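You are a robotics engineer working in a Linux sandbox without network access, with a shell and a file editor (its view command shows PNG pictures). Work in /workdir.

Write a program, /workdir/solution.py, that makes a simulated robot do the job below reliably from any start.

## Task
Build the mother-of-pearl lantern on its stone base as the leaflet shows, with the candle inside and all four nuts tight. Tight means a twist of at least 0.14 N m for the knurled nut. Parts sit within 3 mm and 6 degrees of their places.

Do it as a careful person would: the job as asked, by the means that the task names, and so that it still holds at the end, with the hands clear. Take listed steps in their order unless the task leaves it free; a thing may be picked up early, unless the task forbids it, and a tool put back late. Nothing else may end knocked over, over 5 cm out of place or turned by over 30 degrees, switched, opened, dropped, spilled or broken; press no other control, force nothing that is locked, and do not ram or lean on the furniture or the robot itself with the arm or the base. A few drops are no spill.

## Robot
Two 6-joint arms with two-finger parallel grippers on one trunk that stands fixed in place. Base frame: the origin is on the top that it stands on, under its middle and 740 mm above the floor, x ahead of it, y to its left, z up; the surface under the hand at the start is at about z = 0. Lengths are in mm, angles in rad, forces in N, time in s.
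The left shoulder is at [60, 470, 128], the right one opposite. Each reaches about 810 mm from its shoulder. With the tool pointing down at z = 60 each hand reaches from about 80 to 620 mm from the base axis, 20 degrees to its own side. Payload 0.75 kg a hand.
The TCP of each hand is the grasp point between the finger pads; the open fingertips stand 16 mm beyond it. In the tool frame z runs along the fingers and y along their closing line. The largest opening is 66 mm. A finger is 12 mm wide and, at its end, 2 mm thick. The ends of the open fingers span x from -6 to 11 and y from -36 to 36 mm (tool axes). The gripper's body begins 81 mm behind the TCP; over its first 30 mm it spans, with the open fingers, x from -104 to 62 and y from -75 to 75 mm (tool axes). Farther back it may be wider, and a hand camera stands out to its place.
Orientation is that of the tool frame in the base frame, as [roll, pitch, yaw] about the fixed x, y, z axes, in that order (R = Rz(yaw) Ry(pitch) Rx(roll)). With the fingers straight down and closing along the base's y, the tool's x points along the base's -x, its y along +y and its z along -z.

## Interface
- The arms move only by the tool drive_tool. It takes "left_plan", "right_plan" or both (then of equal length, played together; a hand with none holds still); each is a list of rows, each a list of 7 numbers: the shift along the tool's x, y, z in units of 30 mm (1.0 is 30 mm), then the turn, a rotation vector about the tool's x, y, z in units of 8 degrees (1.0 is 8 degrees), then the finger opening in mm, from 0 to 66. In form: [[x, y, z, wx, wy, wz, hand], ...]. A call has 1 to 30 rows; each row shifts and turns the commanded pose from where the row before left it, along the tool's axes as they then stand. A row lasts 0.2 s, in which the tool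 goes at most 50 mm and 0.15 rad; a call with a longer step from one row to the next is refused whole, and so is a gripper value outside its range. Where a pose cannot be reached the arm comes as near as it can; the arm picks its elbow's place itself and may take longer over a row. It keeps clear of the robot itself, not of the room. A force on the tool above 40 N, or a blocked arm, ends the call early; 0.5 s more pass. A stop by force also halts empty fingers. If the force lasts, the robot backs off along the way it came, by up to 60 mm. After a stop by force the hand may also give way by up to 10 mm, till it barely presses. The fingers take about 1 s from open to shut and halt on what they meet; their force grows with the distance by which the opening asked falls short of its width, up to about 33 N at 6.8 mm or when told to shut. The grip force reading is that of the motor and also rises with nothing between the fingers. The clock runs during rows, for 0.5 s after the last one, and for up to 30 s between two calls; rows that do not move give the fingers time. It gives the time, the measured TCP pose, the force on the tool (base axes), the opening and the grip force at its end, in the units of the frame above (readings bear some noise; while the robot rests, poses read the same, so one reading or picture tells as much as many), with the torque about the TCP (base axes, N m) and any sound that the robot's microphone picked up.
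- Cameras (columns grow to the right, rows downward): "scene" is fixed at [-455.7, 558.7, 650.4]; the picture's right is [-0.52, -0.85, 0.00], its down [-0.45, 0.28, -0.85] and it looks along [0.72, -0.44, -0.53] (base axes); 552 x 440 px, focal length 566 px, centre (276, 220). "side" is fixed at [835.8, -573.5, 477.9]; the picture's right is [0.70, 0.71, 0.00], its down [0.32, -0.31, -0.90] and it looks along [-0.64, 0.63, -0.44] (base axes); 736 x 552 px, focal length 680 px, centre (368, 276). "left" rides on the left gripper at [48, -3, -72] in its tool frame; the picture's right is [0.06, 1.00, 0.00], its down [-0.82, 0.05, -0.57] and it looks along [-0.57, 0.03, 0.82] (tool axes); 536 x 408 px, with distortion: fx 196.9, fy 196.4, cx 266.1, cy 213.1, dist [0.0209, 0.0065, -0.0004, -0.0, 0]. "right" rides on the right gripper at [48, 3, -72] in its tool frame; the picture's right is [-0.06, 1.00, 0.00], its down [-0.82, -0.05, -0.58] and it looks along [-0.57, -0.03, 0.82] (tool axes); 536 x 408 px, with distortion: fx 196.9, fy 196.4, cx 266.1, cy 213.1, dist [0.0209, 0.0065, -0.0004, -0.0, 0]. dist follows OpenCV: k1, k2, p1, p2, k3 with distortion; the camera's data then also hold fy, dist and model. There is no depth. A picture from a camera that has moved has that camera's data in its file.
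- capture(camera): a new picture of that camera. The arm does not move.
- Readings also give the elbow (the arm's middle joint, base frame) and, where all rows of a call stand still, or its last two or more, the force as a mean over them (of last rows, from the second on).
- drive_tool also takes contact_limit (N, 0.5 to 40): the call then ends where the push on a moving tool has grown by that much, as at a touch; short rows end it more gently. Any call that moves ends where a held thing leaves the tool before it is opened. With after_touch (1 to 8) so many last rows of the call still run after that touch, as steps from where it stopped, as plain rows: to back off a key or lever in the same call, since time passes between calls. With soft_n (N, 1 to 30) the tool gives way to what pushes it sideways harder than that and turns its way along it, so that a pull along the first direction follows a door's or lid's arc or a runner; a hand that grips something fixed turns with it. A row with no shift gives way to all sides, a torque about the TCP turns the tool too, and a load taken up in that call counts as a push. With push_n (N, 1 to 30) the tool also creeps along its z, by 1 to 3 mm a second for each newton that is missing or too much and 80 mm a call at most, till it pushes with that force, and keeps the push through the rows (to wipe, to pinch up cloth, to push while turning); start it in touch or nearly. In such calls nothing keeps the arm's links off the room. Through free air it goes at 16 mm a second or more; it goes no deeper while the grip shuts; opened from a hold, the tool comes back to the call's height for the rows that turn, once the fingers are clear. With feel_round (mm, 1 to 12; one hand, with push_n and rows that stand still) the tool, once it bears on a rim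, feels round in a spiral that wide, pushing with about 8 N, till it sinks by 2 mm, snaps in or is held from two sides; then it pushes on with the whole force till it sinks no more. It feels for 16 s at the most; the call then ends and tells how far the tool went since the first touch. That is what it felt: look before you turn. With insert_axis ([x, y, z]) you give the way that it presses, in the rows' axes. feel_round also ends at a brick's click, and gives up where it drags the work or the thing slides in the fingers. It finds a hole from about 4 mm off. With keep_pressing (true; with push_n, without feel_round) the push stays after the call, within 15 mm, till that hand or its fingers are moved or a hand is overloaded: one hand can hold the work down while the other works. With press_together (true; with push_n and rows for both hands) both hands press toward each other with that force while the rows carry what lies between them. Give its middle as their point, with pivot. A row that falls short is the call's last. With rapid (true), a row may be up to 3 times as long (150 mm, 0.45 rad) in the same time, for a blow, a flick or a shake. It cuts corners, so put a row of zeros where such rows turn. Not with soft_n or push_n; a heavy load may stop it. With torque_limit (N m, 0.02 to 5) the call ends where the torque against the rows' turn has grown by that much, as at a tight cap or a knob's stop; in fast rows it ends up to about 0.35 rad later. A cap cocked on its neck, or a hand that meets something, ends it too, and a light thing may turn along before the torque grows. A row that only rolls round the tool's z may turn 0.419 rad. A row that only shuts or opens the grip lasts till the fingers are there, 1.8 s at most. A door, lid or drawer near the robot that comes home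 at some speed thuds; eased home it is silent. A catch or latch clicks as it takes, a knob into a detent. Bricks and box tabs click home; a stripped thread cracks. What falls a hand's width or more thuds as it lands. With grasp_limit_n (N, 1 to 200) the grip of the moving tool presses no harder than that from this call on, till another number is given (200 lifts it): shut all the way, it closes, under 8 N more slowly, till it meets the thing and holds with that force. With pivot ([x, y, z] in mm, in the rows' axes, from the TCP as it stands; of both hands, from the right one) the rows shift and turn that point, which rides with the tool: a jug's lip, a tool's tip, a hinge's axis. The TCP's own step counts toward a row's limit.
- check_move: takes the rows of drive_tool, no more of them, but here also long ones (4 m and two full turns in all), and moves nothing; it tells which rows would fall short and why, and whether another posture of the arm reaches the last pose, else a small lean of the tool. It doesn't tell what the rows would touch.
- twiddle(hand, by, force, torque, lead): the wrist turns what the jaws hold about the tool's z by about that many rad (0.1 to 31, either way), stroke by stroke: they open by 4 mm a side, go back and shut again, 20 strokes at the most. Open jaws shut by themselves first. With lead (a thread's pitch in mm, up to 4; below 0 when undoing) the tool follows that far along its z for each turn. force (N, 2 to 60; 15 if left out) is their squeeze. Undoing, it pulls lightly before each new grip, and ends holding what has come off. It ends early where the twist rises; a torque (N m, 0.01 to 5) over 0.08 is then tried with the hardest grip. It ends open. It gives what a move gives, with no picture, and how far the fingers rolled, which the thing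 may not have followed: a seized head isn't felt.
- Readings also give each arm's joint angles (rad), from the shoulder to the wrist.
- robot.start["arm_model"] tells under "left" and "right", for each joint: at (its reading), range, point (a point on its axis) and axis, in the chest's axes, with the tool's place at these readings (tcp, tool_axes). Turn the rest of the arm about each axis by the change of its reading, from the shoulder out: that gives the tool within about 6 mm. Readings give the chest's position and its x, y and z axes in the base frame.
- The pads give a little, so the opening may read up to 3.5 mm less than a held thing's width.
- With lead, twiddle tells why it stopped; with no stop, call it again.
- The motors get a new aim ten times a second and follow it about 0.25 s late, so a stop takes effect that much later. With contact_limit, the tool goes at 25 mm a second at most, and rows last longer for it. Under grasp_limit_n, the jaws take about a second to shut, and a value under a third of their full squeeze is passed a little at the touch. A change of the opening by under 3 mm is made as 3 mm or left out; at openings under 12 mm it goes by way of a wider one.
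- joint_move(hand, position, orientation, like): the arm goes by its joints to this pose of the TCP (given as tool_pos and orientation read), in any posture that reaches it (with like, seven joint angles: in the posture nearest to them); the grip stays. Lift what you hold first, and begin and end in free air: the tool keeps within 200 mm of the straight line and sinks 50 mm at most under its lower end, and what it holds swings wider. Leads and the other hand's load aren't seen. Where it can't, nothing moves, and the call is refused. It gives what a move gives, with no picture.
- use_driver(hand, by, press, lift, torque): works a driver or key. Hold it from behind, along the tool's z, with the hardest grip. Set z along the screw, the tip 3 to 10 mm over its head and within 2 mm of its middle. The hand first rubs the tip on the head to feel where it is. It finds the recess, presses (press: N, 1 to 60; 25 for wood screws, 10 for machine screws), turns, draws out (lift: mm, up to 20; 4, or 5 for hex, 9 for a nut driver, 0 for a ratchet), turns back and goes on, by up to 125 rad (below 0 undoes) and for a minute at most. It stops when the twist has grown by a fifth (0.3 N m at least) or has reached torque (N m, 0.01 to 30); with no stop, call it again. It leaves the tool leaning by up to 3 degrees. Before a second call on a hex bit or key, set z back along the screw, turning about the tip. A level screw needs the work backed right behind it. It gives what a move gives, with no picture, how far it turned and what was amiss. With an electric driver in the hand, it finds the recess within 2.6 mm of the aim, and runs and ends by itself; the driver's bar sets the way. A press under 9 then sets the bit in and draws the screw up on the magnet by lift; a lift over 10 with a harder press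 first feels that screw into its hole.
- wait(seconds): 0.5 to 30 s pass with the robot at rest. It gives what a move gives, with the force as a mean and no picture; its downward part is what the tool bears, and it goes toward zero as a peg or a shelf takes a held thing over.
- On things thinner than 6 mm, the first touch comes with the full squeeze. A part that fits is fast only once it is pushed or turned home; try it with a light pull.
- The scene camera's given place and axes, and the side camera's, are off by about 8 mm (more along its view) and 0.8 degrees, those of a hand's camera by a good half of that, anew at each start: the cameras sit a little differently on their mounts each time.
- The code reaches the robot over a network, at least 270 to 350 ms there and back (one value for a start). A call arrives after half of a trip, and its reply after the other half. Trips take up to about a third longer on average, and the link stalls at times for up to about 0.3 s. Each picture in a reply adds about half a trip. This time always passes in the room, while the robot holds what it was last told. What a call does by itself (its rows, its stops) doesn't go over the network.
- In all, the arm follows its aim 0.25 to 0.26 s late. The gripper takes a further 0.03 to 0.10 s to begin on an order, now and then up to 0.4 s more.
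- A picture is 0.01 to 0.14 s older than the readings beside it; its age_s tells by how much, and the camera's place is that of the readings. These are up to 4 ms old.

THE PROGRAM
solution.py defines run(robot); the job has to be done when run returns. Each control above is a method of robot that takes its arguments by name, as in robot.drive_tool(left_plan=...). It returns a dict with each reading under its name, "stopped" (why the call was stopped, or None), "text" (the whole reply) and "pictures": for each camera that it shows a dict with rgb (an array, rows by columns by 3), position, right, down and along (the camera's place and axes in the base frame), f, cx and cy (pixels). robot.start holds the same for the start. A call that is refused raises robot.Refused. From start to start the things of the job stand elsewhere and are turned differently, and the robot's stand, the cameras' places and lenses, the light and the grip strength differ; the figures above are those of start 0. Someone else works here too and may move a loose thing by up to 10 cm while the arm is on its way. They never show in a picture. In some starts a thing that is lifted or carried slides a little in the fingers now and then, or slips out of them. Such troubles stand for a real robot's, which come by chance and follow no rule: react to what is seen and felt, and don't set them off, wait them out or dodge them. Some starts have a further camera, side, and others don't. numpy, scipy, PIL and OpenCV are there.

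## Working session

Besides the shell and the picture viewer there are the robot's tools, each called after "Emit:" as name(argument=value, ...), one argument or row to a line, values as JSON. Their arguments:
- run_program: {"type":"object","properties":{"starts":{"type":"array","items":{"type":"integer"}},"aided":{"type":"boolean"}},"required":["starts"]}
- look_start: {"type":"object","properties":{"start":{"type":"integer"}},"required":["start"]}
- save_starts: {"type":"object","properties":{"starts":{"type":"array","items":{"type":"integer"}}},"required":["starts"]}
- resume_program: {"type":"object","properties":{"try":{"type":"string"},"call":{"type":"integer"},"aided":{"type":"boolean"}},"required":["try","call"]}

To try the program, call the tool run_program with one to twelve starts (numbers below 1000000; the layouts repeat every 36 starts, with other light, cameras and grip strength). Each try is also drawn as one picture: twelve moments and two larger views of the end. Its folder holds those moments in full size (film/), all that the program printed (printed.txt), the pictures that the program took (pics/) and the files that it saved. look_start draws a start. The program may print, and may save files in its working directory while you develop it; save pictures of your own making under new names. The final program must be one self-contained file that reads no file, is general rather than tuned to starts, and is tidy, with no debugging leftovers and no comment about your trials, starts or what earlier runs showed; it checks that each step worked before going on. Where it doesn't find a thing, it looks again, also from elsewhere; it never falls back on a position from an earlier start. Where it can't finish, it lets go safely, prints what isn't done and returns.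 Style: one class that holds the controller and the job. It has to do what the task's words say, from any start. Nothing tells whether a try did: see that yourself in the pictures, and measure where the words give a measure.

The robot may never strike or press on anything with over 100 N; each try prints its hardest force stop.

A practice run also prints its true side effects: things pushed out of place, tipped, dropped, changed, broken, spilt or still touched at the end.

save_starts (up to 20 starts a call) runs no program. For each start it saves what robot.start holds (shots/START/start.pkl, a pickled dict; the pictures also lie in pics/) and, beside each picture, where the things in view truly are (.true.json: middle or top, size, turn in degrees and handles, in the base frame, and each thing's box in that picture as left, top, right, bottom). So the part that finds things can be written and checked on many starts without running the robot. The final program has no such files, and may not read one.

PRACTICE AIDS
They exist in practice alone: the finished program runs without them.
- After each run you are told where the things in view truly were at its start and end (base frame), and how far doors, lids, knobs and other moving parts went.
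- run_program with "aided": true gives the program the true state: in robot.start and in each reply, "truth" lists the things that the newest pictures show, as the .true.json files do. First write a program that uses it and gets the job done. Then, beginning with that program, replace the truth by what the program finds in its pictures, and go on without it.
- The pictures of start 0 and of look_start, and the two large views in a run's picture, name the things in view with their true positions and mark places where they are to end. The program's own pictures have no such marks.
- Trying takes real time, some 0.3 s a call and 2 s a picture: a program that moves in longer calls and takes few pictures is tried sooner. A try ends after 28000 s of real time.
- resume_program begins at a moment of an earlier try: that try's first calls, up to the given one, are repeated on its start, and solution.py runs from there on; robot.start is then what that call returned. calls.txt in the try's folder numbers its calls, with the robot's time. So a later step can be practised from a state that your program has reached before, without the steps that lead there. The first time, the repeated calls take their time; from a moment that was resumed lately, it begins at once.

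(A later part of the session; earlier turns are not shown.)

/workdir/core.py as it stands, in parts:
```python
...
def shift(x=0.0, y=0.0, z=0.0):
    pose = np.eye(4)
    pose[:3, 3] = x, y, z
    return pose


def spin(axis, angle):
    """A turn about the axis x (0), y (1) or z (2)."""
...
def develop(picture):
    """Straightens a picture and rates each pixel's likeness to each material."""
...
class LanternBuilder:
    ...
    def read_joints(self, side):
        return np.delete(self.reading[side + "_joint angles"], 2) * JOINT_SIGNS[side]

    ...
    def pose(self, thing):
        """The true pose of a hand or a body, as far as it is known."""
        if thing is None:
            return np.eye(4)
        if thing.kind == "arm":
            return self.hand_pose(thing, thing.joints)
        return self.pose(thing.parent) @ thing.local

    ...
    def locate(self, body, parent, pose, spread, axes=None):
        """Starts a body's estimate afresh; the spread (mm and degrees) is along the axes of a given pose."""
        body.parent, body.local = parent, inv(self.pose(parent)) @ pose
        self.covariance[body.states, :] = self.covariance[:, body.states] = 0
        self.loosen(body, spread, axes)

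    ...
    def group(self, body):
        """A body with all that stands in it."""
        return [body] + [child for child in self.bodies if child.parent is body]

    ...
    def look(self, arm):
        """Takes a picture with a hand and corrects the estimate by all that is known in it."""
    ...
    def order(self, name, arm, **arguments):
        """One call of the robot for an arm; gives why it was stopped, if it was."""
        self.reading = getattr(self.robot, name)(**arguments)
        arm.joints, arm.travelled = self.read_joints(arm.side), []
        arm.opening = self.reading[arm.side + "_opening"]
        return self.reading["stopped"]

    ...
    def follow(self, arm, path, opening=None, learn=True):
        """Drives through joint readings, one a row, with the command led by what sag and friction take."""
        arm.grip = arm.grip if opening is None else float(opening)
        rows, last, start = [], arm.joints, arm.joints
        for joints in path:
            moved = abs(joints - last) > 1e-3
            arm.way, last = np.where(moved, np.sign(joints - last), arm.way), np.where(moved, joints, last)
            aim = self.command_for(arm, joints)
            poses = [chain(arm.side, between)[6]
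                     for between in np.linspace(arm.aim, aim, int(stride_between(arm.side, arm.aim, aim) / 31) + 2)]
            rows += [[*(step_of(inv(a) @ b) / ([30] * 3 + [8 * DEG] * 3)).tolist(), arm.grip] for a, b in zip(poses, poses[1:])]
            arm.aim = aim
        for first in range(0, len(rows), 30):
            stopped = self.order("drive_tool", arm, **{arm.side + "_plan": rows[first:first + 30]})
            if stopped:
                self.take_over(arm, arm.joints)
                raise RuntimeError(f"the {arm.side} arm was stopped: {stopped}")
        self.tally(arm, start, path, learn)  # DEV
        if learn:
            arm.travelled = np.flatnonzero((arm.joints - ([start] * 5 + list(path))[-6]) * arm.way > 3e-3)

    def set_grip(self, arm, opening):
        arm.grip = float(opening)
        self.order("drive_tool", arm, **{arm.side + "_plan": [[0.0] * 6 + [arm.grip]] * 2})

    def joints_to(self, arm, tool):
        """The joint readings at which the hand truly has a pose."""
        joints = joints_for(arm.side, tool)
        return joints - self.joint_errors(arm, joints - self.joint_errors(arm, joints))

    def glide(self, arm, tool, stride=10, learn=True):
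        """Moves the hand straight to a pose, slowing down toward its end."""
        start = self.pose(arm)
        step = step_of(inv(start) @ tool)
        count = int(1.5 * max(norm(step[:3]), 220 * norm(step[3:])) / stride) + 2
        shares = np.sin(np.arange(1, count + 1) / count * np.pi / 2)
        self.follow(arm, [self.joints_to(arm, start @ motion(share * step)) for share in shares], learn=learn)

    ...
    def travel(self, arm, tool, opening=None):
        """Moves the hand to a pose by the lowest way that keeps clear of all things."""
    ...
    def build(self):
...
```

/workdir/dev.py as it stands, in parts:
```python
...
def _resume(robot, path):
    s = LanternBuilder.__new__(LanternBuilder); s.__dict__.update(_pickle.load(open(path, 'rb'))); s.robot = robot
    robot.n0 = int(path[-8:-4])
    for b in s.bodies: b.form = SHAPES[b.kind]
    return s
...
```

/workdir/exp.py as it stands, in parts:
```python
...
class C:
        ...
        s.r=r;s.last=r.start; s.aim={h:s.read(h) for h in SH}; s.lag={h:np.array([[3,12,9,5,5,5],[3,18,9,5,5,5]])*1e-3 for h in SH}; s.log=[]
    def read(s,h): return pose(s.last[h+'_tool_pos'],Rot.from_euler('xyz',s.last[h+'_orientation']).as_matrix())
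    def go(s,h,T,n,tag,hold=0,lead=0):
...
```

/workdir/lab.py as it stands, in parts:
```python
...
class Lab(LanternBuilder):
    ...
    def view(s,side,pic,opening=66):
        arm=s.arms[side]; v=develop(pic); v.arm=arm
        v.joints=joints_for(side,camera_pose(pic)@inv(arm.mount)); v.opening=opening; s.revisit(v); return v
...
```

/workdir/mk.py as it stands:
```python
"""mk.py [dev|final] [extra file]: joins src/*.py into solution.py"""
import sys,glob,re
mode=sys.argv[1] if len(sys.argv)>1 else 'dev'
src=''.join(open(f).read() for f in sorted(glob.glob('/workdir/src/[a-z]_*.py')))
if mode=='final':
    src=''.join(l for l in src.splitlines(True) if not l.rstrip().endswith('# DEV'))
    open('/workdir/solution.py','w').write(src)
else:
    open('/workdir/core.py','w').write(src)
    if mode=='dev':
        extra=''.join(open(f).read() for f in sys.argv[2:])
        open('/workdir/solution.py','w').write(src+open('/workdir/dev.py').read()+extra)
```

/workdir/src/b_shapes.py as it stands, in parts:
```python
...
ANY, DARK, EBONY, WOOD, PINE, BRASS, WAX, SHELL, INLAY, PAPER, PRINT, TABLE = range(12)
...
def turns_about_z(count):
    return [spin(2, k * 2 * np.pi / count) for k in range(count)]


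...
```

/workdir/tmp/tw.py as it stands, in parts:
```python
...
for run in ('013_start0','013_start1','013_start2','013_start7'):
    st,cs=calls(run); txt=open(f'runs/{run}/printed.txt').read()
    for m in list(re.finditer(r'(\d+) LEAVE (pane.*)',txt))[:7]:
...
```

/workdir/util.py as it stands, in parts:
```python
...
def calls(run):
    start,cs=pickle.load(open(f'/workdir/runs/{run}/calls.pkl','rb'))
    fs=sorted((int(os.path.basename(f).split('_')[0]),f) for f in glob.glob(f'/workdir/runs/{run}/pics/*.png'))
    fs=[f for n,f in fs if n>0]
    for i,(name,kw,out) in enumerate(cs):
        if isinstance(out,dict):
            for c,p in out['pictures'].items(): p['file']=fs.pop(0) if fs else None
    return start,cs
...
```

View /workdir/tmp/a.jpg

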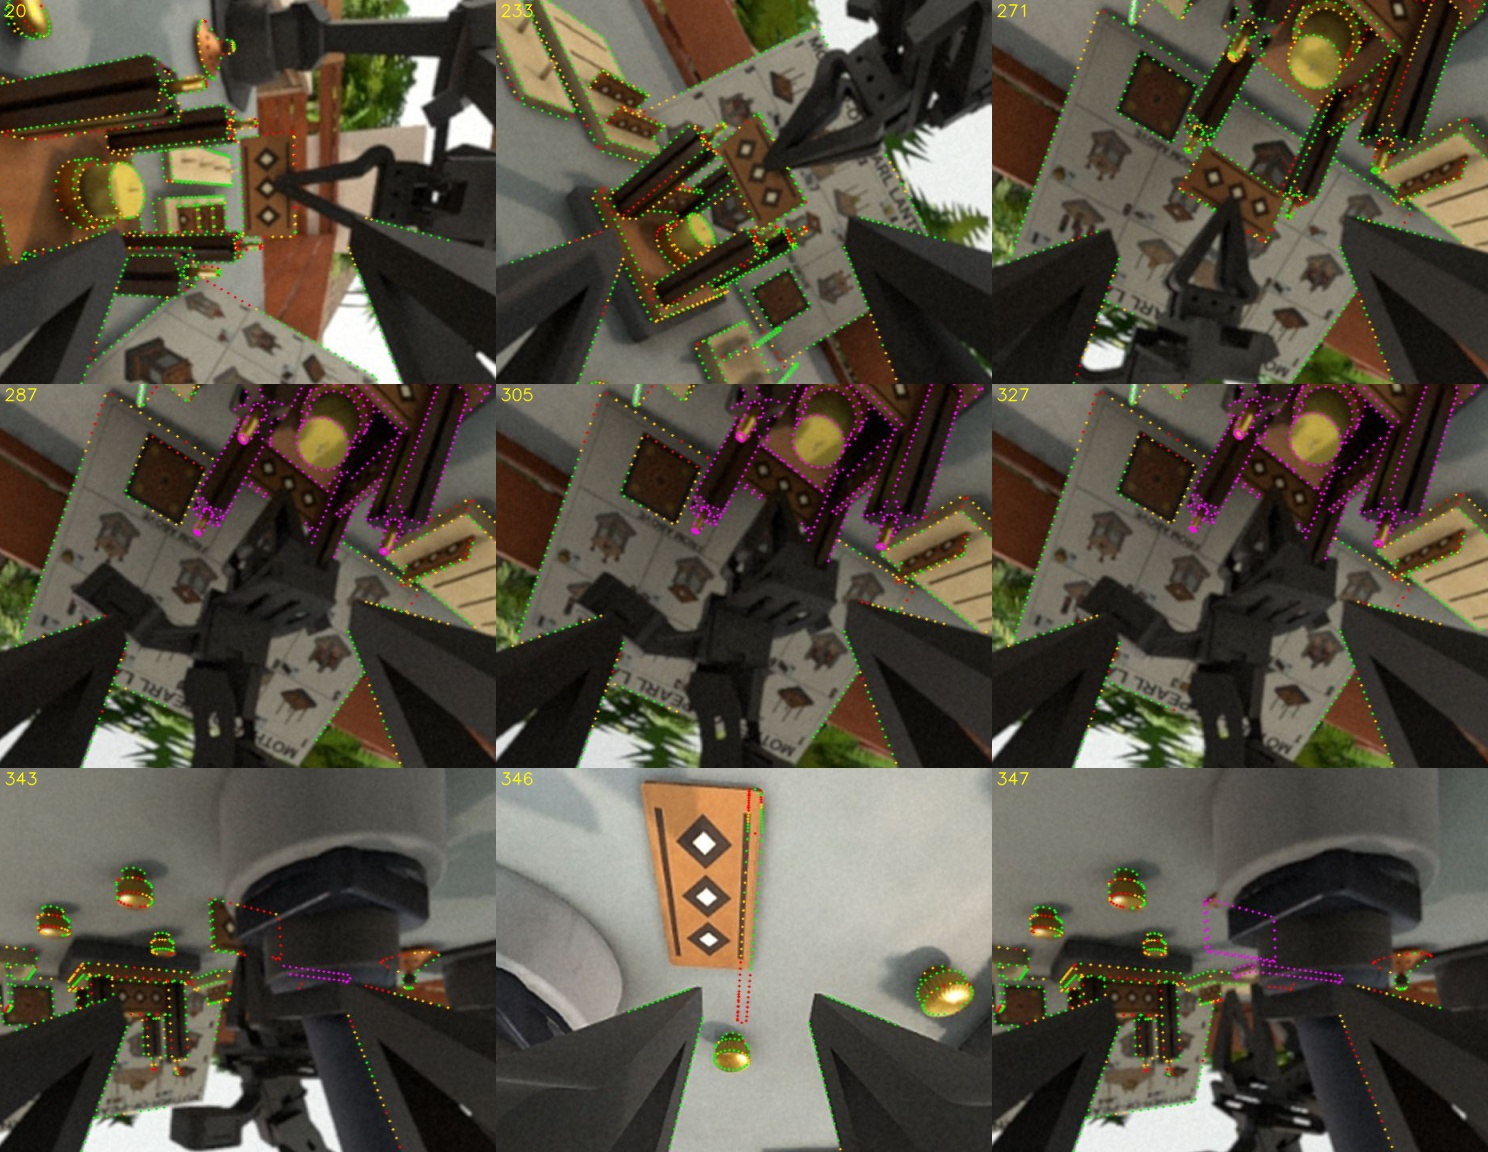

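```bash
cd /workdir && cat > tmp/rel.py <<'E'
import sys; sys.path.insert(0,'/workdir')
from lab import *
import re
np.set_printoptions(precision=1)
for run in sys.argv[1:]:
    st,cs=calls(run); lines_=open(f'runs/{run}/printed.txt').read().splitlines()
    for i,l in enumerate(lines_):
        m=re.match(r' *(\d+) LEAVE (pane\S* \d) (\w+) tilt (\S+) (\[.*?\]) seat None',l)
        if not m: continue
        left=next((k for k in range(i+1,len(lines_)) if re.match(r' *\d+ (left|TROUBLE|LEAVE)',lines_[k])),None)
        if left is None or ' left (' not in lines_[left]: continue
        n=int(lines_[left].split()[0]); side=m.group(3)
        k=n-3; assert cs[k][0]=='drive_tool'
        prev=max(j for j in range(k) if cs[j][0]=='drive_tool' and side+'_plan' in cs[j][1])
        a,b=cs[prev][2],cs[k][2]
        print(run,n,m.group(2),side,'tilt',m.group(4),'dpos',np.subtract(b[side+'_tool_pos'],a[side+'_tool_pos']),'dq',np.delete(np.subtract(b[side+'_joint angles'],a[side+'_joint angles']),2)*1e3,'|',lines_[left-1][9:52],lines_[left][-11:])
E
python tmp/rel.py 012_start0 012_start7 013_start1 013_start2 013_start7 014_start0 014_start2
```

```text
012_start0 252 panel 1 left tilt 0 dpos [ 0.1 -0.2  0.1] dq [ 0.  0.  0. -2. -2.  2.] |  -2.0: (0.7 1.6 -1.3 | 0.1 -0.5 0.1) share   share 0.66
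012_start7 226 panel 4 left tilt 25 dpos [-0.4  0.7 -3.2] dq [ 0.  6.  0.  2. -2.  0.] |  -2.0: (0.0 1.3 0.1 | -0.0 0.1 -0.1) share   share 0.73
012_start7 270 panel 3 left tilt 0 dpos [ 0.8 -0.3 -0.9] dq [-2.  0.  5.  0. -7.  0.] |  -2.0: (1.5 1.1 1.0 | 0.1 -0.2 -0.0) share   share 0.55
012_start7 309 panel 2 left tilt -0 dpos [ 0.2  0.  -0.8] dq [ 2.  0.  1. -2. -1.  0.] |  -2.0: (1.1 0.6 -0.6 | -0.1 -0.2 0.0) share  share 0.52
012_start7 346 panel 1 left tilt -0 dpos [ 0.2  0.4 -1.4] dq [-2.  0.  4.  0. -1.  0.] |  -2.0: (0.1 1.5 -0.9 | -0.1 -0.2 0.1) share  share 0.36
012_start7 364 panel 1 right tilt -18 dpos [-0.2 -0.7 -1. ] dq [0. 2. 0. 0. 0. 0.] |  -2.0: (3.0 0.8 -1.4 | 0.1 -0.4 0.2) share   share 0.01
013_start1 233 panel 3 left tilt 23 dpos [-0.6 -1.1  0.2] dq [ 0.  0.  2.  7. -5. -5.] |  -2.0: (2.4 -0.3 0.2 | 0.3 -0.5 -0.0) share  share 0.49
013_start1 282 panel 1 right tilt 25 dpos [0.3 0.2 0. ] dq [ 0.  0.  0. -1. -2.  2.] |  -2.0: (1.3 -1.5 1.3 | -0.1 0.7 -0.2) share  share 0.59
013_start1 323 panel 4 left tilt -0 dpos [ 0.1 -0.3  0.1] dq [ 0.  0.  2.  0. -2.  0.] |  -2.0: (2.0 -0.9 0.1 | 0.4 -0.3 -0.3) share  share 0.45
013_start1 365 panel 2 left tilt -0 dpos [ 0.2 -0.2  0.1] dq [ 0.  0.  0. -2.  0.  1.] |  -2.0: (0.3 0.3 0.3 | 0.1 -0.2 -0.1) share   share 0.44
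013_start2 232 panel 1 left tilt 26 dpos [-0.8 -0.3  0.1] dq [ -2.   0.   0.  12.  -1. -12.] |  -2.0: (1.2 -0.4 0.2 | 0.2 0.2 0.0) share 0  share 0.76
013_start2 273 panel 2 left tilt 24 dpos [-0.4  0.2 -0.1] dq [-2.  0.  0.  9.  0. -7.] |  -2.0: (2.2 0.7 0.9 | 0.4 -0.8 -0.1) share   share 0.61
013_start7 234 panel 4 left tilt 25 dpos [ 0.4 -0.1 -4.2] dq [ 0.  9.  2. -5. -3.  0.] |  -2.0: (-1.0 -0.7 0.2 | -0.1 0.2 -0.3) shar  share 0.77
013_start7 280 panel 3 left tilt 0 dpos [0.3 0.1 0.1] dq [ 0. -5.  8. -2. -9.  0.] |  -2.0: (1.7 -0.8 -0.6 | 0.2 -0.0 -0.1) shar  share 0.52
013_start7 319 panel 2 left tilt -0 dpos [-0.3  1.5 -7.4] dq [  0.   0.  24.   0. -21.   0.] |  -2.0: (0.7 1.0 -0.8 | 0.1 0.1 0.0) share 0  share 0.65
014_start0 346 panel 2 left tilt 16 dpos [ 0.3 -0.9 -0.1] dq [ 0.  0.  2.  2. -7. -4.] |  -1.5: (0.3 0.7 -1.5 | -0.0 -0.9 -0.0) shar  share 0.32
014_start2 280 panel 1 left tilt 25 dpos [-0.1 -0.4 -0.1] dq [1. 0. 0. 0. 0. 1.] |  -1.5: (-0.8 2.3 0.0 | 0.4 0.1 0.2) share 0  share 0.76
```

```bash
cd /workdir && grep -v discover runs/014_start2/printed.txt | awk '$1>=262 && $1<=281' | cut -c1-130; ls runs/014_start2/ck02[5-9]*; cat > mkres.py <<'E'
"""mkres.py run call extra.py : solution that resumes from the checkpoint at that call"""
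import sys,base64,zlib,os
run,n=sys.argv[1],int(sys.argv[2])
data=base64.b85encode(zlib.compress(open(f'runs/{run}/ck{n:04d}.pkl','rb').read())).decode()
body=open(sys.argv[3]).read() if len(sys.argv)>3 else "def go(s): s.build()\n"
open('tmp/_res.py','w').write(f'''
def main(robot):
    import base64, zlib
    open('ck{n:04d}.pkl','wb').write(zlib.decompress(base64.b85decode({data!r})))
    go(_resume(robot,'ck{n:04d}.pkl'))
'''+body)
os.system('python mk.py dev tmp/_res.py')
E
cat > tmp/x_topple.py <<'E'
def go(s):
    arm=s.arms['left']; part=arm.held
    goal=shift(140,-60,0)@spin(2,np.pi/2)
    like=min(turns_about_z(2),key=lambda l: abs(s.joints_to(arm,goal@l@inv(part.local))[5])); goal=goal@like
    def tool(h): return shift(z=h)@goal@inv(part.local)
    def top(view):
        L=view.likeness[INLAY][110:130,215:320].mean(0); L=L*(L>0.4); return (L@np.arange(215,320))/max(L.sum(),1e-6), L.sum()
    def pic(): return develop(s.robot.capture(camera='left')['pictures']['left'])
    s.travel(arm,tool(30)); s.look(arm)
    for k in range(48):
        v=k%4; depth=(-1.5,-5,1.5,-1.5)[v]
        s.glide(arm,tool(5)); s.glide(arm,tool(depth),3,False)
        if v==3: s.order('drive_tool',arm,left_plan=[[0.]*7]*4,grasp_limit_n=6)
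        a=top(s.look(arm)); m=s.show(inv(goal)@s.pose(part)); p0=np.array(s.reading['left_tool_pos'])
        s.order('drive_tool',arm,left_plan=[[0.]*6+[16.]]*6,grasp_limit_n=200); arm.grip=16.
        b=top(pic()); d=np.array(s.reading['left_tool_pos'])-p0
        s.set_grip(arm,0)
        print(k,'v',v,m,'top %.1f/%.0f -> %+.1f/%.0f'%(a[0],a[1],b[0]-a[0],b[1]),d,'grip %.1f'%arm.opening)
        if arm.opening<1.5: break
        s.locate(part,arm,goal@shift(*(inv(goal)@s.pose(part))[:2,3]),[1,.2,1,.3,1.5,.3],s.pose(arm))
        part.local[:3,:3]=_straight(part.local[:3,:3])
        s.glide(arm,tool(15),6)
def _straight(R):
    y=np.array([0,np.sign(R[1,1]),0.]); x=R[:,0]*[1,0,1]; x/=norm(x); return np.c_[x,y,np.cross(x,y)]
E
```

```text
 263 take miss [-0.2  0.4  0.6] [ 0.2 -0.   0.2] share 0.55
 264 gripped 2.9 of 4.0 32.9
 266 held (-0.6 -0.0 -0.8 | 0.0 0.5 -0.1) share 0.59
 266 LEAVE panel 1 left tilt 25 [140. -60.   0.] seat None q [-1.4   0.48  1.58 -0.09  0.68  0.25] cost 0.0 drop 0
 274   to 5.0: (-3.2 1.4 2.8 | 0.1 0.4 0.2) share 0.56 (0.2 0.0 -0.4 | 0.2 -0.1 0.1)
 277   to -1.5: (-0.8 2.3 0.0 | 0.4 0.1 0.2) share 0.56 (0.4 0.0 -0.4 | 0.3 0.1 0.1)
 280 left (-1.1 1.8 0.0 | 0.0 0.0 0.1) share 0.76
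 281 left (-0.8 1.8 0.0 | 0.0 0.0 0.1) share 0.59
 281 TAKE panel 1 right tilt -6 [142. -59.   0.] seat None q [ 1.37  0.4   1.64  0.02  1.21 -0.26] cost 0.0 drop 0
runs/014_start2/ck0255.pkl
runs/014_start2/ck0266.pkl
runs/014_start2/ck0281.pkl
runs/014_start2/ck0283.pkl
```

```bash
cd /workdir; ls; wc -l src/*; ls runs; cat mkres.py; cat tmp/x_topple.py
```

```text
boot.py
boot2.py
boot3.py
carve.py
core.py
dev.py
exp.py
geo0.py
kin0.py
kin1.py
lab.py
lib0.py
mk.py
mkres.py
mv.py
ov.py
pics
runs
shots
show.py
solution.py
src
start0
sub.py
tmp
util.py
vis0.py
  145 src/a_geometry.py
  261 src/b_shapes.py
  210 src/c_pictures.py
  203 src/d_filter.py
  123 src/e_seeing.py
  152 src/f_motion.py
   86 src/g_planning.py
  158 src/h_handling.py
 1338 total
003_start0
004_start0
005_start0
006_start0
007_start0
008_start0
009_start1
009_start10
009_start12
009_start15
009_start18
009_start2
009_start23
009_start29
009_start3
009_start5
009_start7
009_start9
010_start0
011_start0
011_start7
012_start0
012_start7
013_start0
013_start1
013_start2
013_start7
014_start0
014_start1
014_start2
"""mkres.py run call extra.py : solution that resumes from the checkpoint at that call"""
import sys,base64,zlib,os
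run,n=sys.argv[1],int(sys.argv[2])
data=base64.b85encode(zlib.compress(open(f'runs/{run}/ck{n:04d}.pkl','rb').read())).decode()
body=open(sys.argv[3]).read() if len(sys.argv)>3 else "def go(s): s.build()\n"
open('tmp/_res.py','w').write(f'''
def main(robot):
    import base64, zlib
    open('ck{n:04d}.pkl','wb').write(zlib.decompress(base64.b85decode({data!r})))
    go(_resume(robot,'ck{n:04d}.pkl'))
'''+body)
os.system('python mk.py dev tmp/_res.py')
def go(s):
    arm=s.arms['left']; part=arm.held
    goal=shift(140,-60,0)@spin(2,np.pi/2)
    like=min(turns_about_z(2),key=lambda l: abs(s.joints_to(arm,goal@l@inv(part.local))[5])); goal=goal@like
    def tool(h): return shift(z=h)@goal@inv(part.local)
    def top(view):
        L=view.likeness[INLAY][110:130,215:320].mean(0); L=L*(L>0.4); return (L@np.arange(215,320))/max(L.sum(),1e-6), L.sum()
    def pic(): return develop(s.robot.capture(camera='left')['pictures']['left'])
    s.travel(arm,tool(30)); s.look(arm)
    for k in range(48):
        v=k%4; depth=(-1.5,-5,1.5,-1.5)[v]
        s.glide(arm,tool(5)); s.glide(arm,tool(depth),3,False)
        if v==3: s.order('drive_tool',arm,left_plan=[[0.]*7]*4,grasp_limit_n=6)
        a=top(s.look(arm)); m=s.show(inv(goal)@s.pose(part)); p0=np.array(s.reading['left_tool_pos'])
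        s.order('drive_tool',arm,left_plan=[[0.]*6+[16.]]*6,grasp_limit_n=200); arm.grip=16.
        b=top(pic()); d=np.array(s.reading['left_tool_pos'])-p0
        s.set_grip(arm,0)
        print(k,'v',v,m,'top %.1f/%.0f -> %+.1f/%.0f'%(a[0],a[1],b[0]-a[0],b[1]),d,'grip %.1f'%arm.opening)
        if arm.opening<1.5: break
        s.locate(part,arm,goal@shift(*(inv(goal)@s.pose(part))[:2,3]),[1,.2,1,.3,1.5,.3],s.pose(arm))
        part.local[:3,:3]=_straight(part.local[:3,:3])
        s.glide(arm,tool(15),6)
def _straight(R):
    y=np.array([0,np.sign(R[1,1]),0.]); x=R[:,0]*[1,0,1]; x/=norm(x); return np.c_[x,y,np.cross(x,y)]
```

```bash
cd /workdir; cat src/a_geometry.py src/b_shapes.py
```

```text
"""Builds the mother-of-pearl lantern with two soft arms and their hand cameras.

One Kalman filter holds the errors of both arms and the poses of all things.
It is fed by matching the edges of simple solid models in the hand pictures.
Grasps are planned against the same models, and a part that one arm cannot
take all the way is set down for the other. Units are mm, rad, N and s.
"""
import itertools
from types import SimpleNamespace as Record

import cv2
import numpy as np
from numpy.linalg import inv, norm
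from scipy.spatial import ConvexHull
from scipy.spatial.transform import Rotation

DEG = np.pi / 180


# ---------------------------------------------------------------- poses

def shift(x=0.0, y=0.0, z=0.0):
    pose = np.eye(4)
    pose[:3, 3] = x, y, z
    return pose


def spin(axis, angle):
    """A turn about the axis x (0), y (1) or z (2)."""
    i, j = (axis + 1) % 3, (axis + 2) % 3
    pose = np.eye(4)
    pose[i, i] = pose[j, j] = np.cos(angle)
    pose[j, i], pose[i, j] = np.sin(angle), -np.sin(angle)
    return pose


def motion(step):
    """The pose for a shift and a rotation vector."""
    pose = shift(*step[:3])
    pose[:3, :3] = cv2.Rodrigues(np.array(step[3:], float))[0]
    return pose


def step_of(pose):
    return np.r_[pose[:3, 3], Rotation.from_matrix(pose[:3, :3]).as_rotvec()]


def carry(pose, points):
    return np.asarray(points, float) @ pose[:3, :3].T + pose[:3, 3]


def adjoint(pose):
    """Takes a small motion in the pose's own axes to the outer axes."""
    turn = pose[:3, :3]
    return np.block([[turn, np.cross(pose[:3, 3], turn.T).T], [np.zeros((3, 3)), turn]])


def wrap(angle):
    return (angle + np.pi) % (2 * np.pi) - np.pi


# ---------------------------------------------------------------- arms

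SHOULDERS = {"left": np.array([60.0, 470.0, 128.0]), "right": np.array([60.0, -470.0, 128.0])}
JOINT_SIGNS = {"left": np.array([-1, 1, 1, -1, 1, -1]), "right": np.ones(6)}
CAMERA_MOUNTS = {"left": motion([47.9, -3.0, -71.1, -0.4908, -0.4618, 1.4584]),
                 "right": motion([47.9, 2.8, -72.1, -0.4692, -0.4986, 1.5752])}
UPPER_ARM, ELBOW_BEND = np.hypot(60, 300), np.arctan2(60, 300)
FOREARM, HAND = 300.0, 199.8
JOINT_AXES = (2, 1, 1, 2, 1, 2)
LINKS = (shift(), shift(60, 0, 300), shift(z=FOREARM), shift(), shift(), shift(z=HAND))
JOINT_LOW = np.array([-2.9, -1.5, 0.42, -2.0, 0.35, -2.95])
JOINT_HIGH = np.array([2.9, 1.15, 2.85, 2.0, 2.12, 2.95])

# How far a joint's command has to lead it: a constant, a part per kg m of load, and the same two toward its travel.
LEADS = np.array([[0, 0, 2.5, 0], [-4.8, -24.6, 7.8, 13.9], [-4, 0, 8, 0], [0, 0, 3.5, 0], [0, -60, 3.5, 0], [0, 0, 2.5, 0]]) * 1e-3
LEAD_SPREAD = np.diag([3e-3, 4e-3, 2e-3, 3e-3])


def chain(side, joints):
    """The frames of the six joints and, last, of the tool."""
    frames, pose = [], shift(*SHOULDERS[side])
    for axis, angle, link in zip(JOINT_AXES, joints, LINKS):
        frames.append(pose)
        pose = pose @ spin(axis, angle) @ link
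    return frames + [pose]


def joints_for(side, tool, least_bend=0.0):
    """Joint angles for a tool pose; out of reach, the elbow comes out with its least bend."""
    wrist = tool[:3, 3] - HAND * tool[:3, 2] - SHOULDERS[side]
    cosine = (wrist @ wrist - UPPER_ARM ** 2 - FOREARM ** 2) / (2 * UPPER_ARM * FOREARM)
    bend = np.arccos(np.clip(cosine, -1, np.cos(least_bend)))
    waist = np.arctan2(wrist[1], wrist[0])
    shoulder = (np.arctan2(norm(wrist[:2]), wrist[2]) - ELBOW_BEND
                - np.arctan2(FOREARM * np.sin(bend), UPPER_ARM + FOREARM * np.cos(bend)))
    rest = (spin(2, waist) @ spin(1, shoulder + bend + ELBOW_BEND))[:3, :3].T @ tool[:3, :3]
    return np.array([waist, shoulder, bend + ELBOW_BEND, np.arctan2(rest[1, 2], rest[0, 2]),
                     np.arccos(np.clip(rest[2, 2], -1, 1)), np.arctan2(rest[2, 1], -rest[2, 0])])


def joint_twists(frames):
    axes = np.array([frame[:3, axis] for frame, axis in zip(frames, JOINT_AXES)])
    return np.hstack([np.cross([frame[:3, 3] for frame in frames[:6]], axes), axes]).T


def gravity_load(frames):
    """The arm's own weight about each joint, in kg m."""
    elbow, wrist, tool = frames[2][:3, 3], frames[4][:3, 3], frames[6]
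    masses = np.array([1.0, 0.6, 0.3, 0.7])
    centres = np.array([elbow, (elbow + wrist) / 2, wrist, tool[:3, 3] - 110 * tool[:3, 2]])
    twists = joint_twists(frames)
    rise = twists[2][:, None] + np.outer(twists[3], centres[:, 1]) - np.outer(twists[4], centres[:, 0])
    beyond = np.arange(4) >= np.array([0, 0, 1, 2, 3, 3])[:, None]
    return -(rise * beyond) @ masses / 1000



def lead_terms(side, joints, way):
    load = gravity_load(chain(side, joints))
    return np.c_[np.ones(6), load, way, way * abs(load)]


def raised(side, joints, rise):
    """Joint angles that lift the tool, drawing it in where the reach ends."""
    lifted = joints_for(side, shift(z=rise) @ chain(side, joints)[6], JOINT_LOW[2] - ELBOW_BEND)
    return np.clip(lifted, JOINT_LOW, JOINT_HIGH) if rise else joints


def stride_between(side, first, second):
    """The length of a move in mm; a turn counts as the way of a point 220 mm from its axis."""
    step = step_of(inv(chain(side, first)[6]) @ chain(side, second)[6])
    return max(norm(step[:3]), 220 * norm(step[3:]), 150 * abs(second - first).max())


def outward_pose(side, reach, azimuth, height, tilt, roll):
    """A tool pose about a shoulder; the angles (degrees) count toward the other arm."""
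    mirror = 1 if side == "right" else -1
    return (shift(*SHOULDERS[side][:2]) @ spin(2, mirror * azimuth * DEG) @ shift(reach, 0, height)
            @ spin(1, np.pi - tilt * DEG) @ spin(2, mirror * roll * DEG))


SURVEY = [(440, 62, 280, 0, 0), (250, 100, 270, -10, 45), (330, 50, 270, -10, 0), (330, 50, 270, -10, -45),
          (450, 30, 270, 15, 0), (400, 0, 270, 0, 45), (330, 0, 270, -10, 45), (180, -30, 270, -10, 0)]
PARKED = (220, -10, 280, -5, 0)

# ---------------------------------------------------------------- shapes

# Each material's range of warmth (log of red over blue), redness (the share of
# it that lies between red and green) and light (log, against the table).
ANY, DARK, EBONY, WOOD, PINE, BRASS, WAX, SHELL, INLAY, PAPER, PRINT, TABLE = range(12)
COLOURS = {
    DARK: ((-0.25, 0.17), (-9.0, 9.0), (-4.0, -0.50)),
    EBONY: ((0.12, 0.90), (0.36, 1.20), (-4.0, -0.42)),
    WOOD: ((0.47, 1.50), (0.41, 0.64), (-1.3, 0.40)),
    PINE: ((0.21, 0.55), (0.22, 0.46), (-0.9, 0.50)),
    BRASS: ((0.48, 4.00), (0.11, 0.37), (-1.5, 0.65)),
    WAX: ((0.22, 1.15), (-0.15, 0.19), (-0.7, 0.80)),
    SHELL: ((-0.14, 0.42), (-9.0, 9.0), (-0.75, 0.85)),
    INLAY: ((0.38, 1.30), (0.39, 0.64), (-1.7, 0.05)),
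    PAPER: ((0.00, 0.26), (-9.0, 9.0), (-0.75, 0.40)),
    PRINT: ((-0.10, 1.30), (-9.0, 9.0), (-3.0, -0.70)),
    TABLE: ((-0.40, 0.20), (-9.0, 9.0), (-1.1, 0.50)),
}


def rectangle(length, width, x=0.0, y=0.0):
    return np.array([[-1, -1], [1, -1], [1, 1], [-1, 1]]) * [length / 2, width / 2] + [x, y]


def circle(radius, x=0.0, y=0.0, count=24):
    angles = np.arange(count) * 2 * np.pi / count
    return radius * np.c_[np.cos(angles), np.sin(angles)] + [x, y]


def level(outline, z):
    return np.c_[outline, np.full(len(outline), z)]


def lines(starts, ends):
    return [("edges", pair) for pair in np.stack([starts, ends], 1).astype(float)]


def loop(outline, z):
    return lines(level(outline, z), np.roll(level(outline, z), -1, 0))


def ring(radius, z, x=0.0, y=0.0):
    count = 24 if radius > 8 else 10
    return loop(circle(radius / np.cos(np.pi / count), x, y, count), z)


def solid(corners, material):
    corners = np.array(corners, float)
    planes = ConvexHull(corners).equations
    planes = planes[np.unique(planes.round(4) + 0.0, axis=0, return_index=True)[1]]
    touching = abs(corners @ planes[:, :3].T + planes[:, 3]) < 1e-3
    rims = [np.linspace(corners[i], corners[j], int(norm(corners[i] - corners[j]) / 5) + 2)
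            for i, j in itertools.combinations(range(len(corners)), 2) if (touching[i] & touching[j]).sum() > 1]
    centre = corners.mean(0)
    return [("solids", Record(corners=corners, planes=planes, material=material, centre=centre,
                              radius=norm(corners - centre, axis=1).max(),
                              rim=np.unique(np.vstack(rims).round(2), axis=0)))]


def prism(outline, bottom, top, material):
    return solid(np.vstack([level(outline, bottom), level(outline, top)]), material)


def block(outline, bottom, top, material):
    """A prism with all its edges."""
    return (prism(outline, bottom, top, material) + loop(outline, bottom) + loop(outline, top)
            + lines(level(outline, bottom), level(outline, top)))


def lathe(profile, material, x=0.0, y=0.0):
    """A convex turned part, from (radius, height) pairs."""
    count = 12 if max(profile)[0] > 5 else 6
    return (solid(np.vstack([level(circle(r, x, y, count), z) for r, z in profile]), material)
            + [("cones", (x, y, *low, *high)) for low, high in zip(profile, profile[1:])])


def shape(pieces, bevel=0.0):
    """A solid model; a bevel leaves it open by so much where the edges of its faces across y show."""
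    parts = {key: [value for kind, value in pieces if kind == key] for key in ("edges", "cones", "solids")}
    corners = np.vstack([piece.corners for piece in parts["solids"]])
    centre = (corners.min(0) + corners.max(0)) / 2
    return Record(edges=np.reshape(parts["edges"], (-1, 2, 3)), cones=parts["cones"], solids=parts["solids"], bevel=bevel,
                  corners=corners, centre=centre, radius=norm(corners - centre, axis=1).max(),
                  rim=np.vstack([piece.rim for piece in parts["solids"]]))


def outline_from(form, eye):
    """The edges of a shape, with the silhouettes of its round parts as seen from eye."""
    edges = [form.edges]
    for x, y, r0, z0, r1, z1 in form.cones:
        ratio = (r0 + (r1 - r0) * (eye[2] - z0) / (z1 - z0)) / (np.hypot(eye[0] - x, eye[1] - y) + 1e-6)
        if abs(ratio) < 1:
            for angle in np.arctan2(eye[1] - y, eye[0] - x) + np.arccos(ratio) * np.array([-1, 1]):
                c, s = np.cos(angle), np.sin(angle)
                edges.append([[[x + r0 * c, y + r0 * s, z0], [x + r1 * c, y + r1 * s, z1]]])
    return np.concatenate(edges)


DECK, ROD_TIP, RODS = 35.8, 153.5, rectangle(88, 88)


def base_shape():
    pieces = prism(rectangle(146, 146), 0, 24, DARK) + block(rectangle(124, 124), 24, DECK, WOOD) + ring(23.75, DECK)
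    for x, y in RODS:
        pieces += (loop(rectangle(23.3, 23.3, x, y), DECK) + ring(1.8, ROD_TIP, x, y)
                   + lathe([(2.9, DECK), (2.9, ROD_TIP - 1.4), (1.8, ROD_TIP)], BRASS, x, y))
    return shape(pieces)


def post_shape():
    side = level([[10.2, -10.2], [10.2, -3.7], [7, -3.7], [7, 3.7], [10.2, 3.7]], 0)
    grooved = np.vstack([carry(spin(2, k * np.pi / 2), side)[:, :2] for k in range(4)])
    square = rectangle(22, 22)
    return shape(prism(rectangle(21.6, 21.6), 0, 104, EBONY) + loop(grooved, 104) + ring(3.6, 104)
                 + [edge for k, edge in enumerate(loop(grooved * 1.06, 0)) if k % 5 in (0, 4)]
                 + lines(level(square, 0), level(square, 104)))


def frame_shape():
    pieces = block(rectangle(120, 120), 0, 10, WOOD) + ring(25.7, 10)
    return shape(pieces + [edge for x, y in RODS for edge in ring(3.55, 10, x, y)])


def leaflet_shape():
    """A board that leans back, on its props, with the two dark drawings of its bottom row."""
    def on_board(outline, depth):
        return carry(spin(1, 30 * DEG), np.c_[np.full(len(outline), depth), outline])

    board, drawings = rectangle(421, 301, 0, 155.5), [rectangle(68, 66.5, -125, 52), circle(31, 26, 52, 6)]
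    pieces = solid(np.vstack([on_board(board, 0), level(rectangle(190, 421, 100), 0)]), PAPER)
    for outline in drawings:
        pieces += solid(np.vstack([on_board(outline, -0.3), on_board(outline, 0)]), PRINT)
    for outline in (board, drawings[0]):
        pieces += lines(on_board(outline, -0.3), np.roll(on_board(outline, -0.3), -1, 0))
    return shape(pieces)


def finger_shape(sign):
    outer, inner = [(7.6, 3.2, 16), (17.8, 23.3, -33)], [(-1.1, -0.3, 16), (-20.7, 5.25, -35)]
    blade = outer + inner + [(-1.5, 3.2, 16), (-13, 23.3, -33), (7.6, -0.3, 16), (19, 5.25, -35)]
    knuckle = [(x, y, z) for y, z, xs in ((5.3, -35, (-21, 22)), (23, -33, (-16, 18)), (28, -43, (-22, 24)),
                                          (28, -57, (-24, 26)), (7, -57, (-27, 30)), (6.5, -45, (-27, 30))) for x in xs]
    outer, inner, blade, knuckle = (np.array(points) * [1, sign, 1] for points in (outer, inner, blade, knuckle))
    return shape(solid(blade, DARK) + solid(knuckle, DARK) + prism(rectangle(44, 22, 0, 18 * sign), -77, -57, DARK)
                 + lines([outer[0], inner[0]], [outer.mean(0), inner[1]]))


SHAPES = {
    "base": base_shape(),
    "leaflet": leaflet_shape(),
    "post rack": shape(block(rectangle(50, 220), 0, 12, PINE)),
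    "panel rack": shape(block(rectangle(92, 190), 0, 18, PINE)),
    "pane rack": shape(block(rectangle(92, 190), 0, 18, PINE)),
    "post": post_shape(),
    "panel": shape(block(rectangle(72, 3.8), 0, 40, INLAY), 0.3),
    "pane": shape(block(rectangle(71.6, 3.4), 0, 58, SHELL), 0.4),
    "frame": frame_shape(),
    "cup": shape(lathe([(23, 0), (23, 20)], BRASS) + ring(23, 0) + ring(23, 20) + ring(19.1, 20)),
    "candle": shape(lathe([(18, 0), (18, 40)], WAX) + ring(18, 0) + ring(18, 40)),
    "cowl": shape(lathe([(24, 0), (24, 10)], WOOD) + lathe([(36, 10), (36, 12), (7, 30)], WOOD) + ring(36, 11)
                  + lathe([(6, 30), (9.2, 37), (7.6, 47.5), (4.7, 51)], EBONY) + ring(4.7, 51)),
    "nut": shape(lathe([(7, 0), (7, 8)], BRASS) + lathe([(10.8, 8), (10.8, 17), (5, 19.5)], BRASS)
                 + ring(7, 0) + ring(10.8, 8) + ring(10.8, 17)),
}
FINGERS = {sign: finger_shape(sign) for sign in (-1, 1)}
PALM = shape(prism(rectangle(62, 150), -130, -76, DARK) + prism(rectangle(20, 20, 52), -110, -69, DARK)
             + prism(rectangle(70, 42, -69), -135, -88, DARK) + lathe([(35, -230), (35, -130)], DARK))
FOREARM_SHAPE = shape(lathe([(42, -FOREARM - 30), (42, 35)], DARK))

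# What each rack holds: the kind of part, the pitch and the height of the part's foot.
RACKS = {"post rack": ("post", 54, 12), "panel rack": ("panel", 46, 5), "pane rack": ("pane", 46, 5)}

# How a thing is searched for: its telling material and the turns (degrees) to begin with; a round thing has one.
QUARTER, HALF = (0, 22, 45, 68), range(0, 180, 20)
LOOKS = {"base": (WOOD, QUARTER), "leaflet": (PRINT, (-12, 0, 12)), "post rack": (PINE, HALF),
         "panel rack": (PINE, HALF), "pane rack": (PINE, HALF), "frame": (WOOD, QUARTER), "cowl": (WOOD, (0,)),
         "candle": (WAX, (0,)), "cup": (BRASS, (0,)), "nut": (BRASS, (0,)),
         "post": (EBONY, QUARTER), "panel": (INLAY, HALF), "pane": (SHELL, HALF)}
RESTS = {kind: [shift()] for kind in SHAPES} | {"frame": [shift(z=14)]}


def rack_slots(kind):
    _, pitch, foot = RACKS[kind]
    return [shift(0, pitch * (k - 1.5), foot) for k in range(4)]



FIXTURES = shape(lathe([(50, 0), (50, 75)], DARK) + lathe([(30, 75), (30, 600)], DARK)
                 + [piece for x, y, _ in SHOULDERS.values()
                    for piece in lathe([(105, 0), (105, 25)], DARK, x, y) + lathe([(75, 25), (75, 130)], DARK, x, y)])


def pack(scene):
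    """The solids of (shape, pose) pairs, laid out for quick distances."""
    pieces = [Record(planes=piece.planes @ inv(pose), corners=carry(pose, piece.corners), rim=carry(pose, piece.rim))
              for form, pose in scene for piece in form.solids]
    planes, corners = [piece.planes for piece in pieces], [piece.corners for piece in pieces]
    return Record(pieces=pieces, planes=np.vstack(planes), corners=np.vstack(corners),
                  first_planes=np.cumsum([0, *map(len, planes)])[:-1], first_corners=np.cumsum([0, *map(len, corners)])[:-1])


def clearance(mover, pose, world, enough):
    """The gap between a pack in a pose and another pack, or a value of at least `enough`."""
    def heights(planes, place, points):
        planes = planes @ place
        return planes[:, :3] @ points.T + planes[:, 3:]

    def parted(first, place, second):
        lowest = np.minimum.reduceat(heights(first.planes, place, second.corners), second.first_corners, 1)
        return np.maximum.reduceat(lowest, first.first_planes, 0)

    back = inv(pose)
    bounds = np.maximum(parted(mover, back, world), parted(world, pose, mover).T)
    for index in np.argsort(bounds, axis=None):
        i, j = divmod(index, bounds.shape[1])
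        if bounds[i, j] >= enough or enough < -2:
            break
        own, other = mover.pieces[i], world.pieces[j]
        near = min(heights(own.planes, back, other.rim).max(0).min(), heights(other.planes, pose, own.rim).max(0).min())
        enough = min(enough, max(near, bounds[i, j]))
    return enough


# ---------------------------------------------------------------- the parts and their places

def grasps(point, width, tilts, gap=7.0, ahead=2.0, beyond=0.0):
    """Ways to hold a part across its y: a place on the pads (ahead of and beyond the TCP) comes to a point of it."""
    return [Record(tool=shift(*point) @ spin(1, np.pi - tilt * DEG) @ shift(-ahead, 0, -beyond), width=width,
                   opening=min(width + 2 * gap, 66.0), cost=cost) for tilt, cost in tilts.items()]


def turns_about_z(count):
    return [spin(2, k * 2 * np.pi / count) for k in range(count)]


POST_FOOT, POST_TOP = 31.0, 135.0
PLATES = ("panel", "pane")
LEANING = {0: 0.3, 12: 0.0, 24: 0.4, 36: 1.5, -12: 1.0}

# In the leaflet's order. Seats are in the base's frame; the gate is the height above a seat at which the part has to
# find an opening; the guide is the kind of part that forms that opening; a part may slide its last mm (drop) by itself.
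PARTS = {
    "cup": Record(grasps=grasps((0, 0, 25), 46, {0: 0, -5: 0.2, 5: 0.2}), likes=turns_about_z(24),
                  seats=[shift(z=30)], gate=5.8, guide=None, drop=0),
    "candle": Record(grasps=grasps((0, 0, 38), 36, {0: 0, -7: 0.2, 7: 0.1}), likes=turns_about_z(24),
                     seats=[shift(z=34)], gate=16, guide="cup", drop=0),
    "post": Record(grasps=grasps((0, 0, 91), 22, LEANING), likes=turns_about_z(4),
                   seats=[shift(x, y, POST_FOOT) for x, y in RODS], gate=ROD_TIP - POST_FOOT, guide=None, drop=0),
    "panel": Record(grasps=grasps((0, 0, 42), 4, {0: 0, -6: 0.1, 12: 0.3, 24: 0.6, 36: 1.5}, 8), likes=turns_about_z(2),
                    seats=[turn @ shift(0, 44, DECK) for turn in turns_about_z(4)], gate=POST_TOP - DECK, guide="post", drop=16),
    "pane": Record(grasps=grasps((0, 0, 54), 4, LEANING, 8), likes=turns_about_z(2),
                   seats=[turn @ shift(0, 44, DECK + 40) for turn in turns_about_z(4)], gate=POST_TOP - DECK - 40,
                   guide="post", drop=0),
    "frame": Record(grasps=grasps((0, 42.6, 2.5), 35, {0: 0, 12: 0.3, 24: 1.0}, 7, 3, 15), likes=turns_about_z(4),
                    seats=[shift(z=POST_TOP)], gate=ROD_TIP - POST_TOP, guide=None, drop=0),
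    "nut": Record(grasps=grasps((0, 0, 20), 21.6, {0: 0, 4: 1.5, 15: 1.0}, ahead=0), likes=turns_about_z(24),
                  seats=[shift(x, y, POST_TOP + 10) for x, y in RODS], gate=ROD_TIP - POST_TOP - 10, guide=None, drop=0),
    "cowl": Record(grasps=grasps((0, 0, 34), 18.4, {0: 0, 12: 0.2, 24: 1.0}, 7, 1, 14), likes=turns_about_z(24),
                   seats=[shift(z=POST_TOP)], gate=10, guide="frame", drop=0),
}
```

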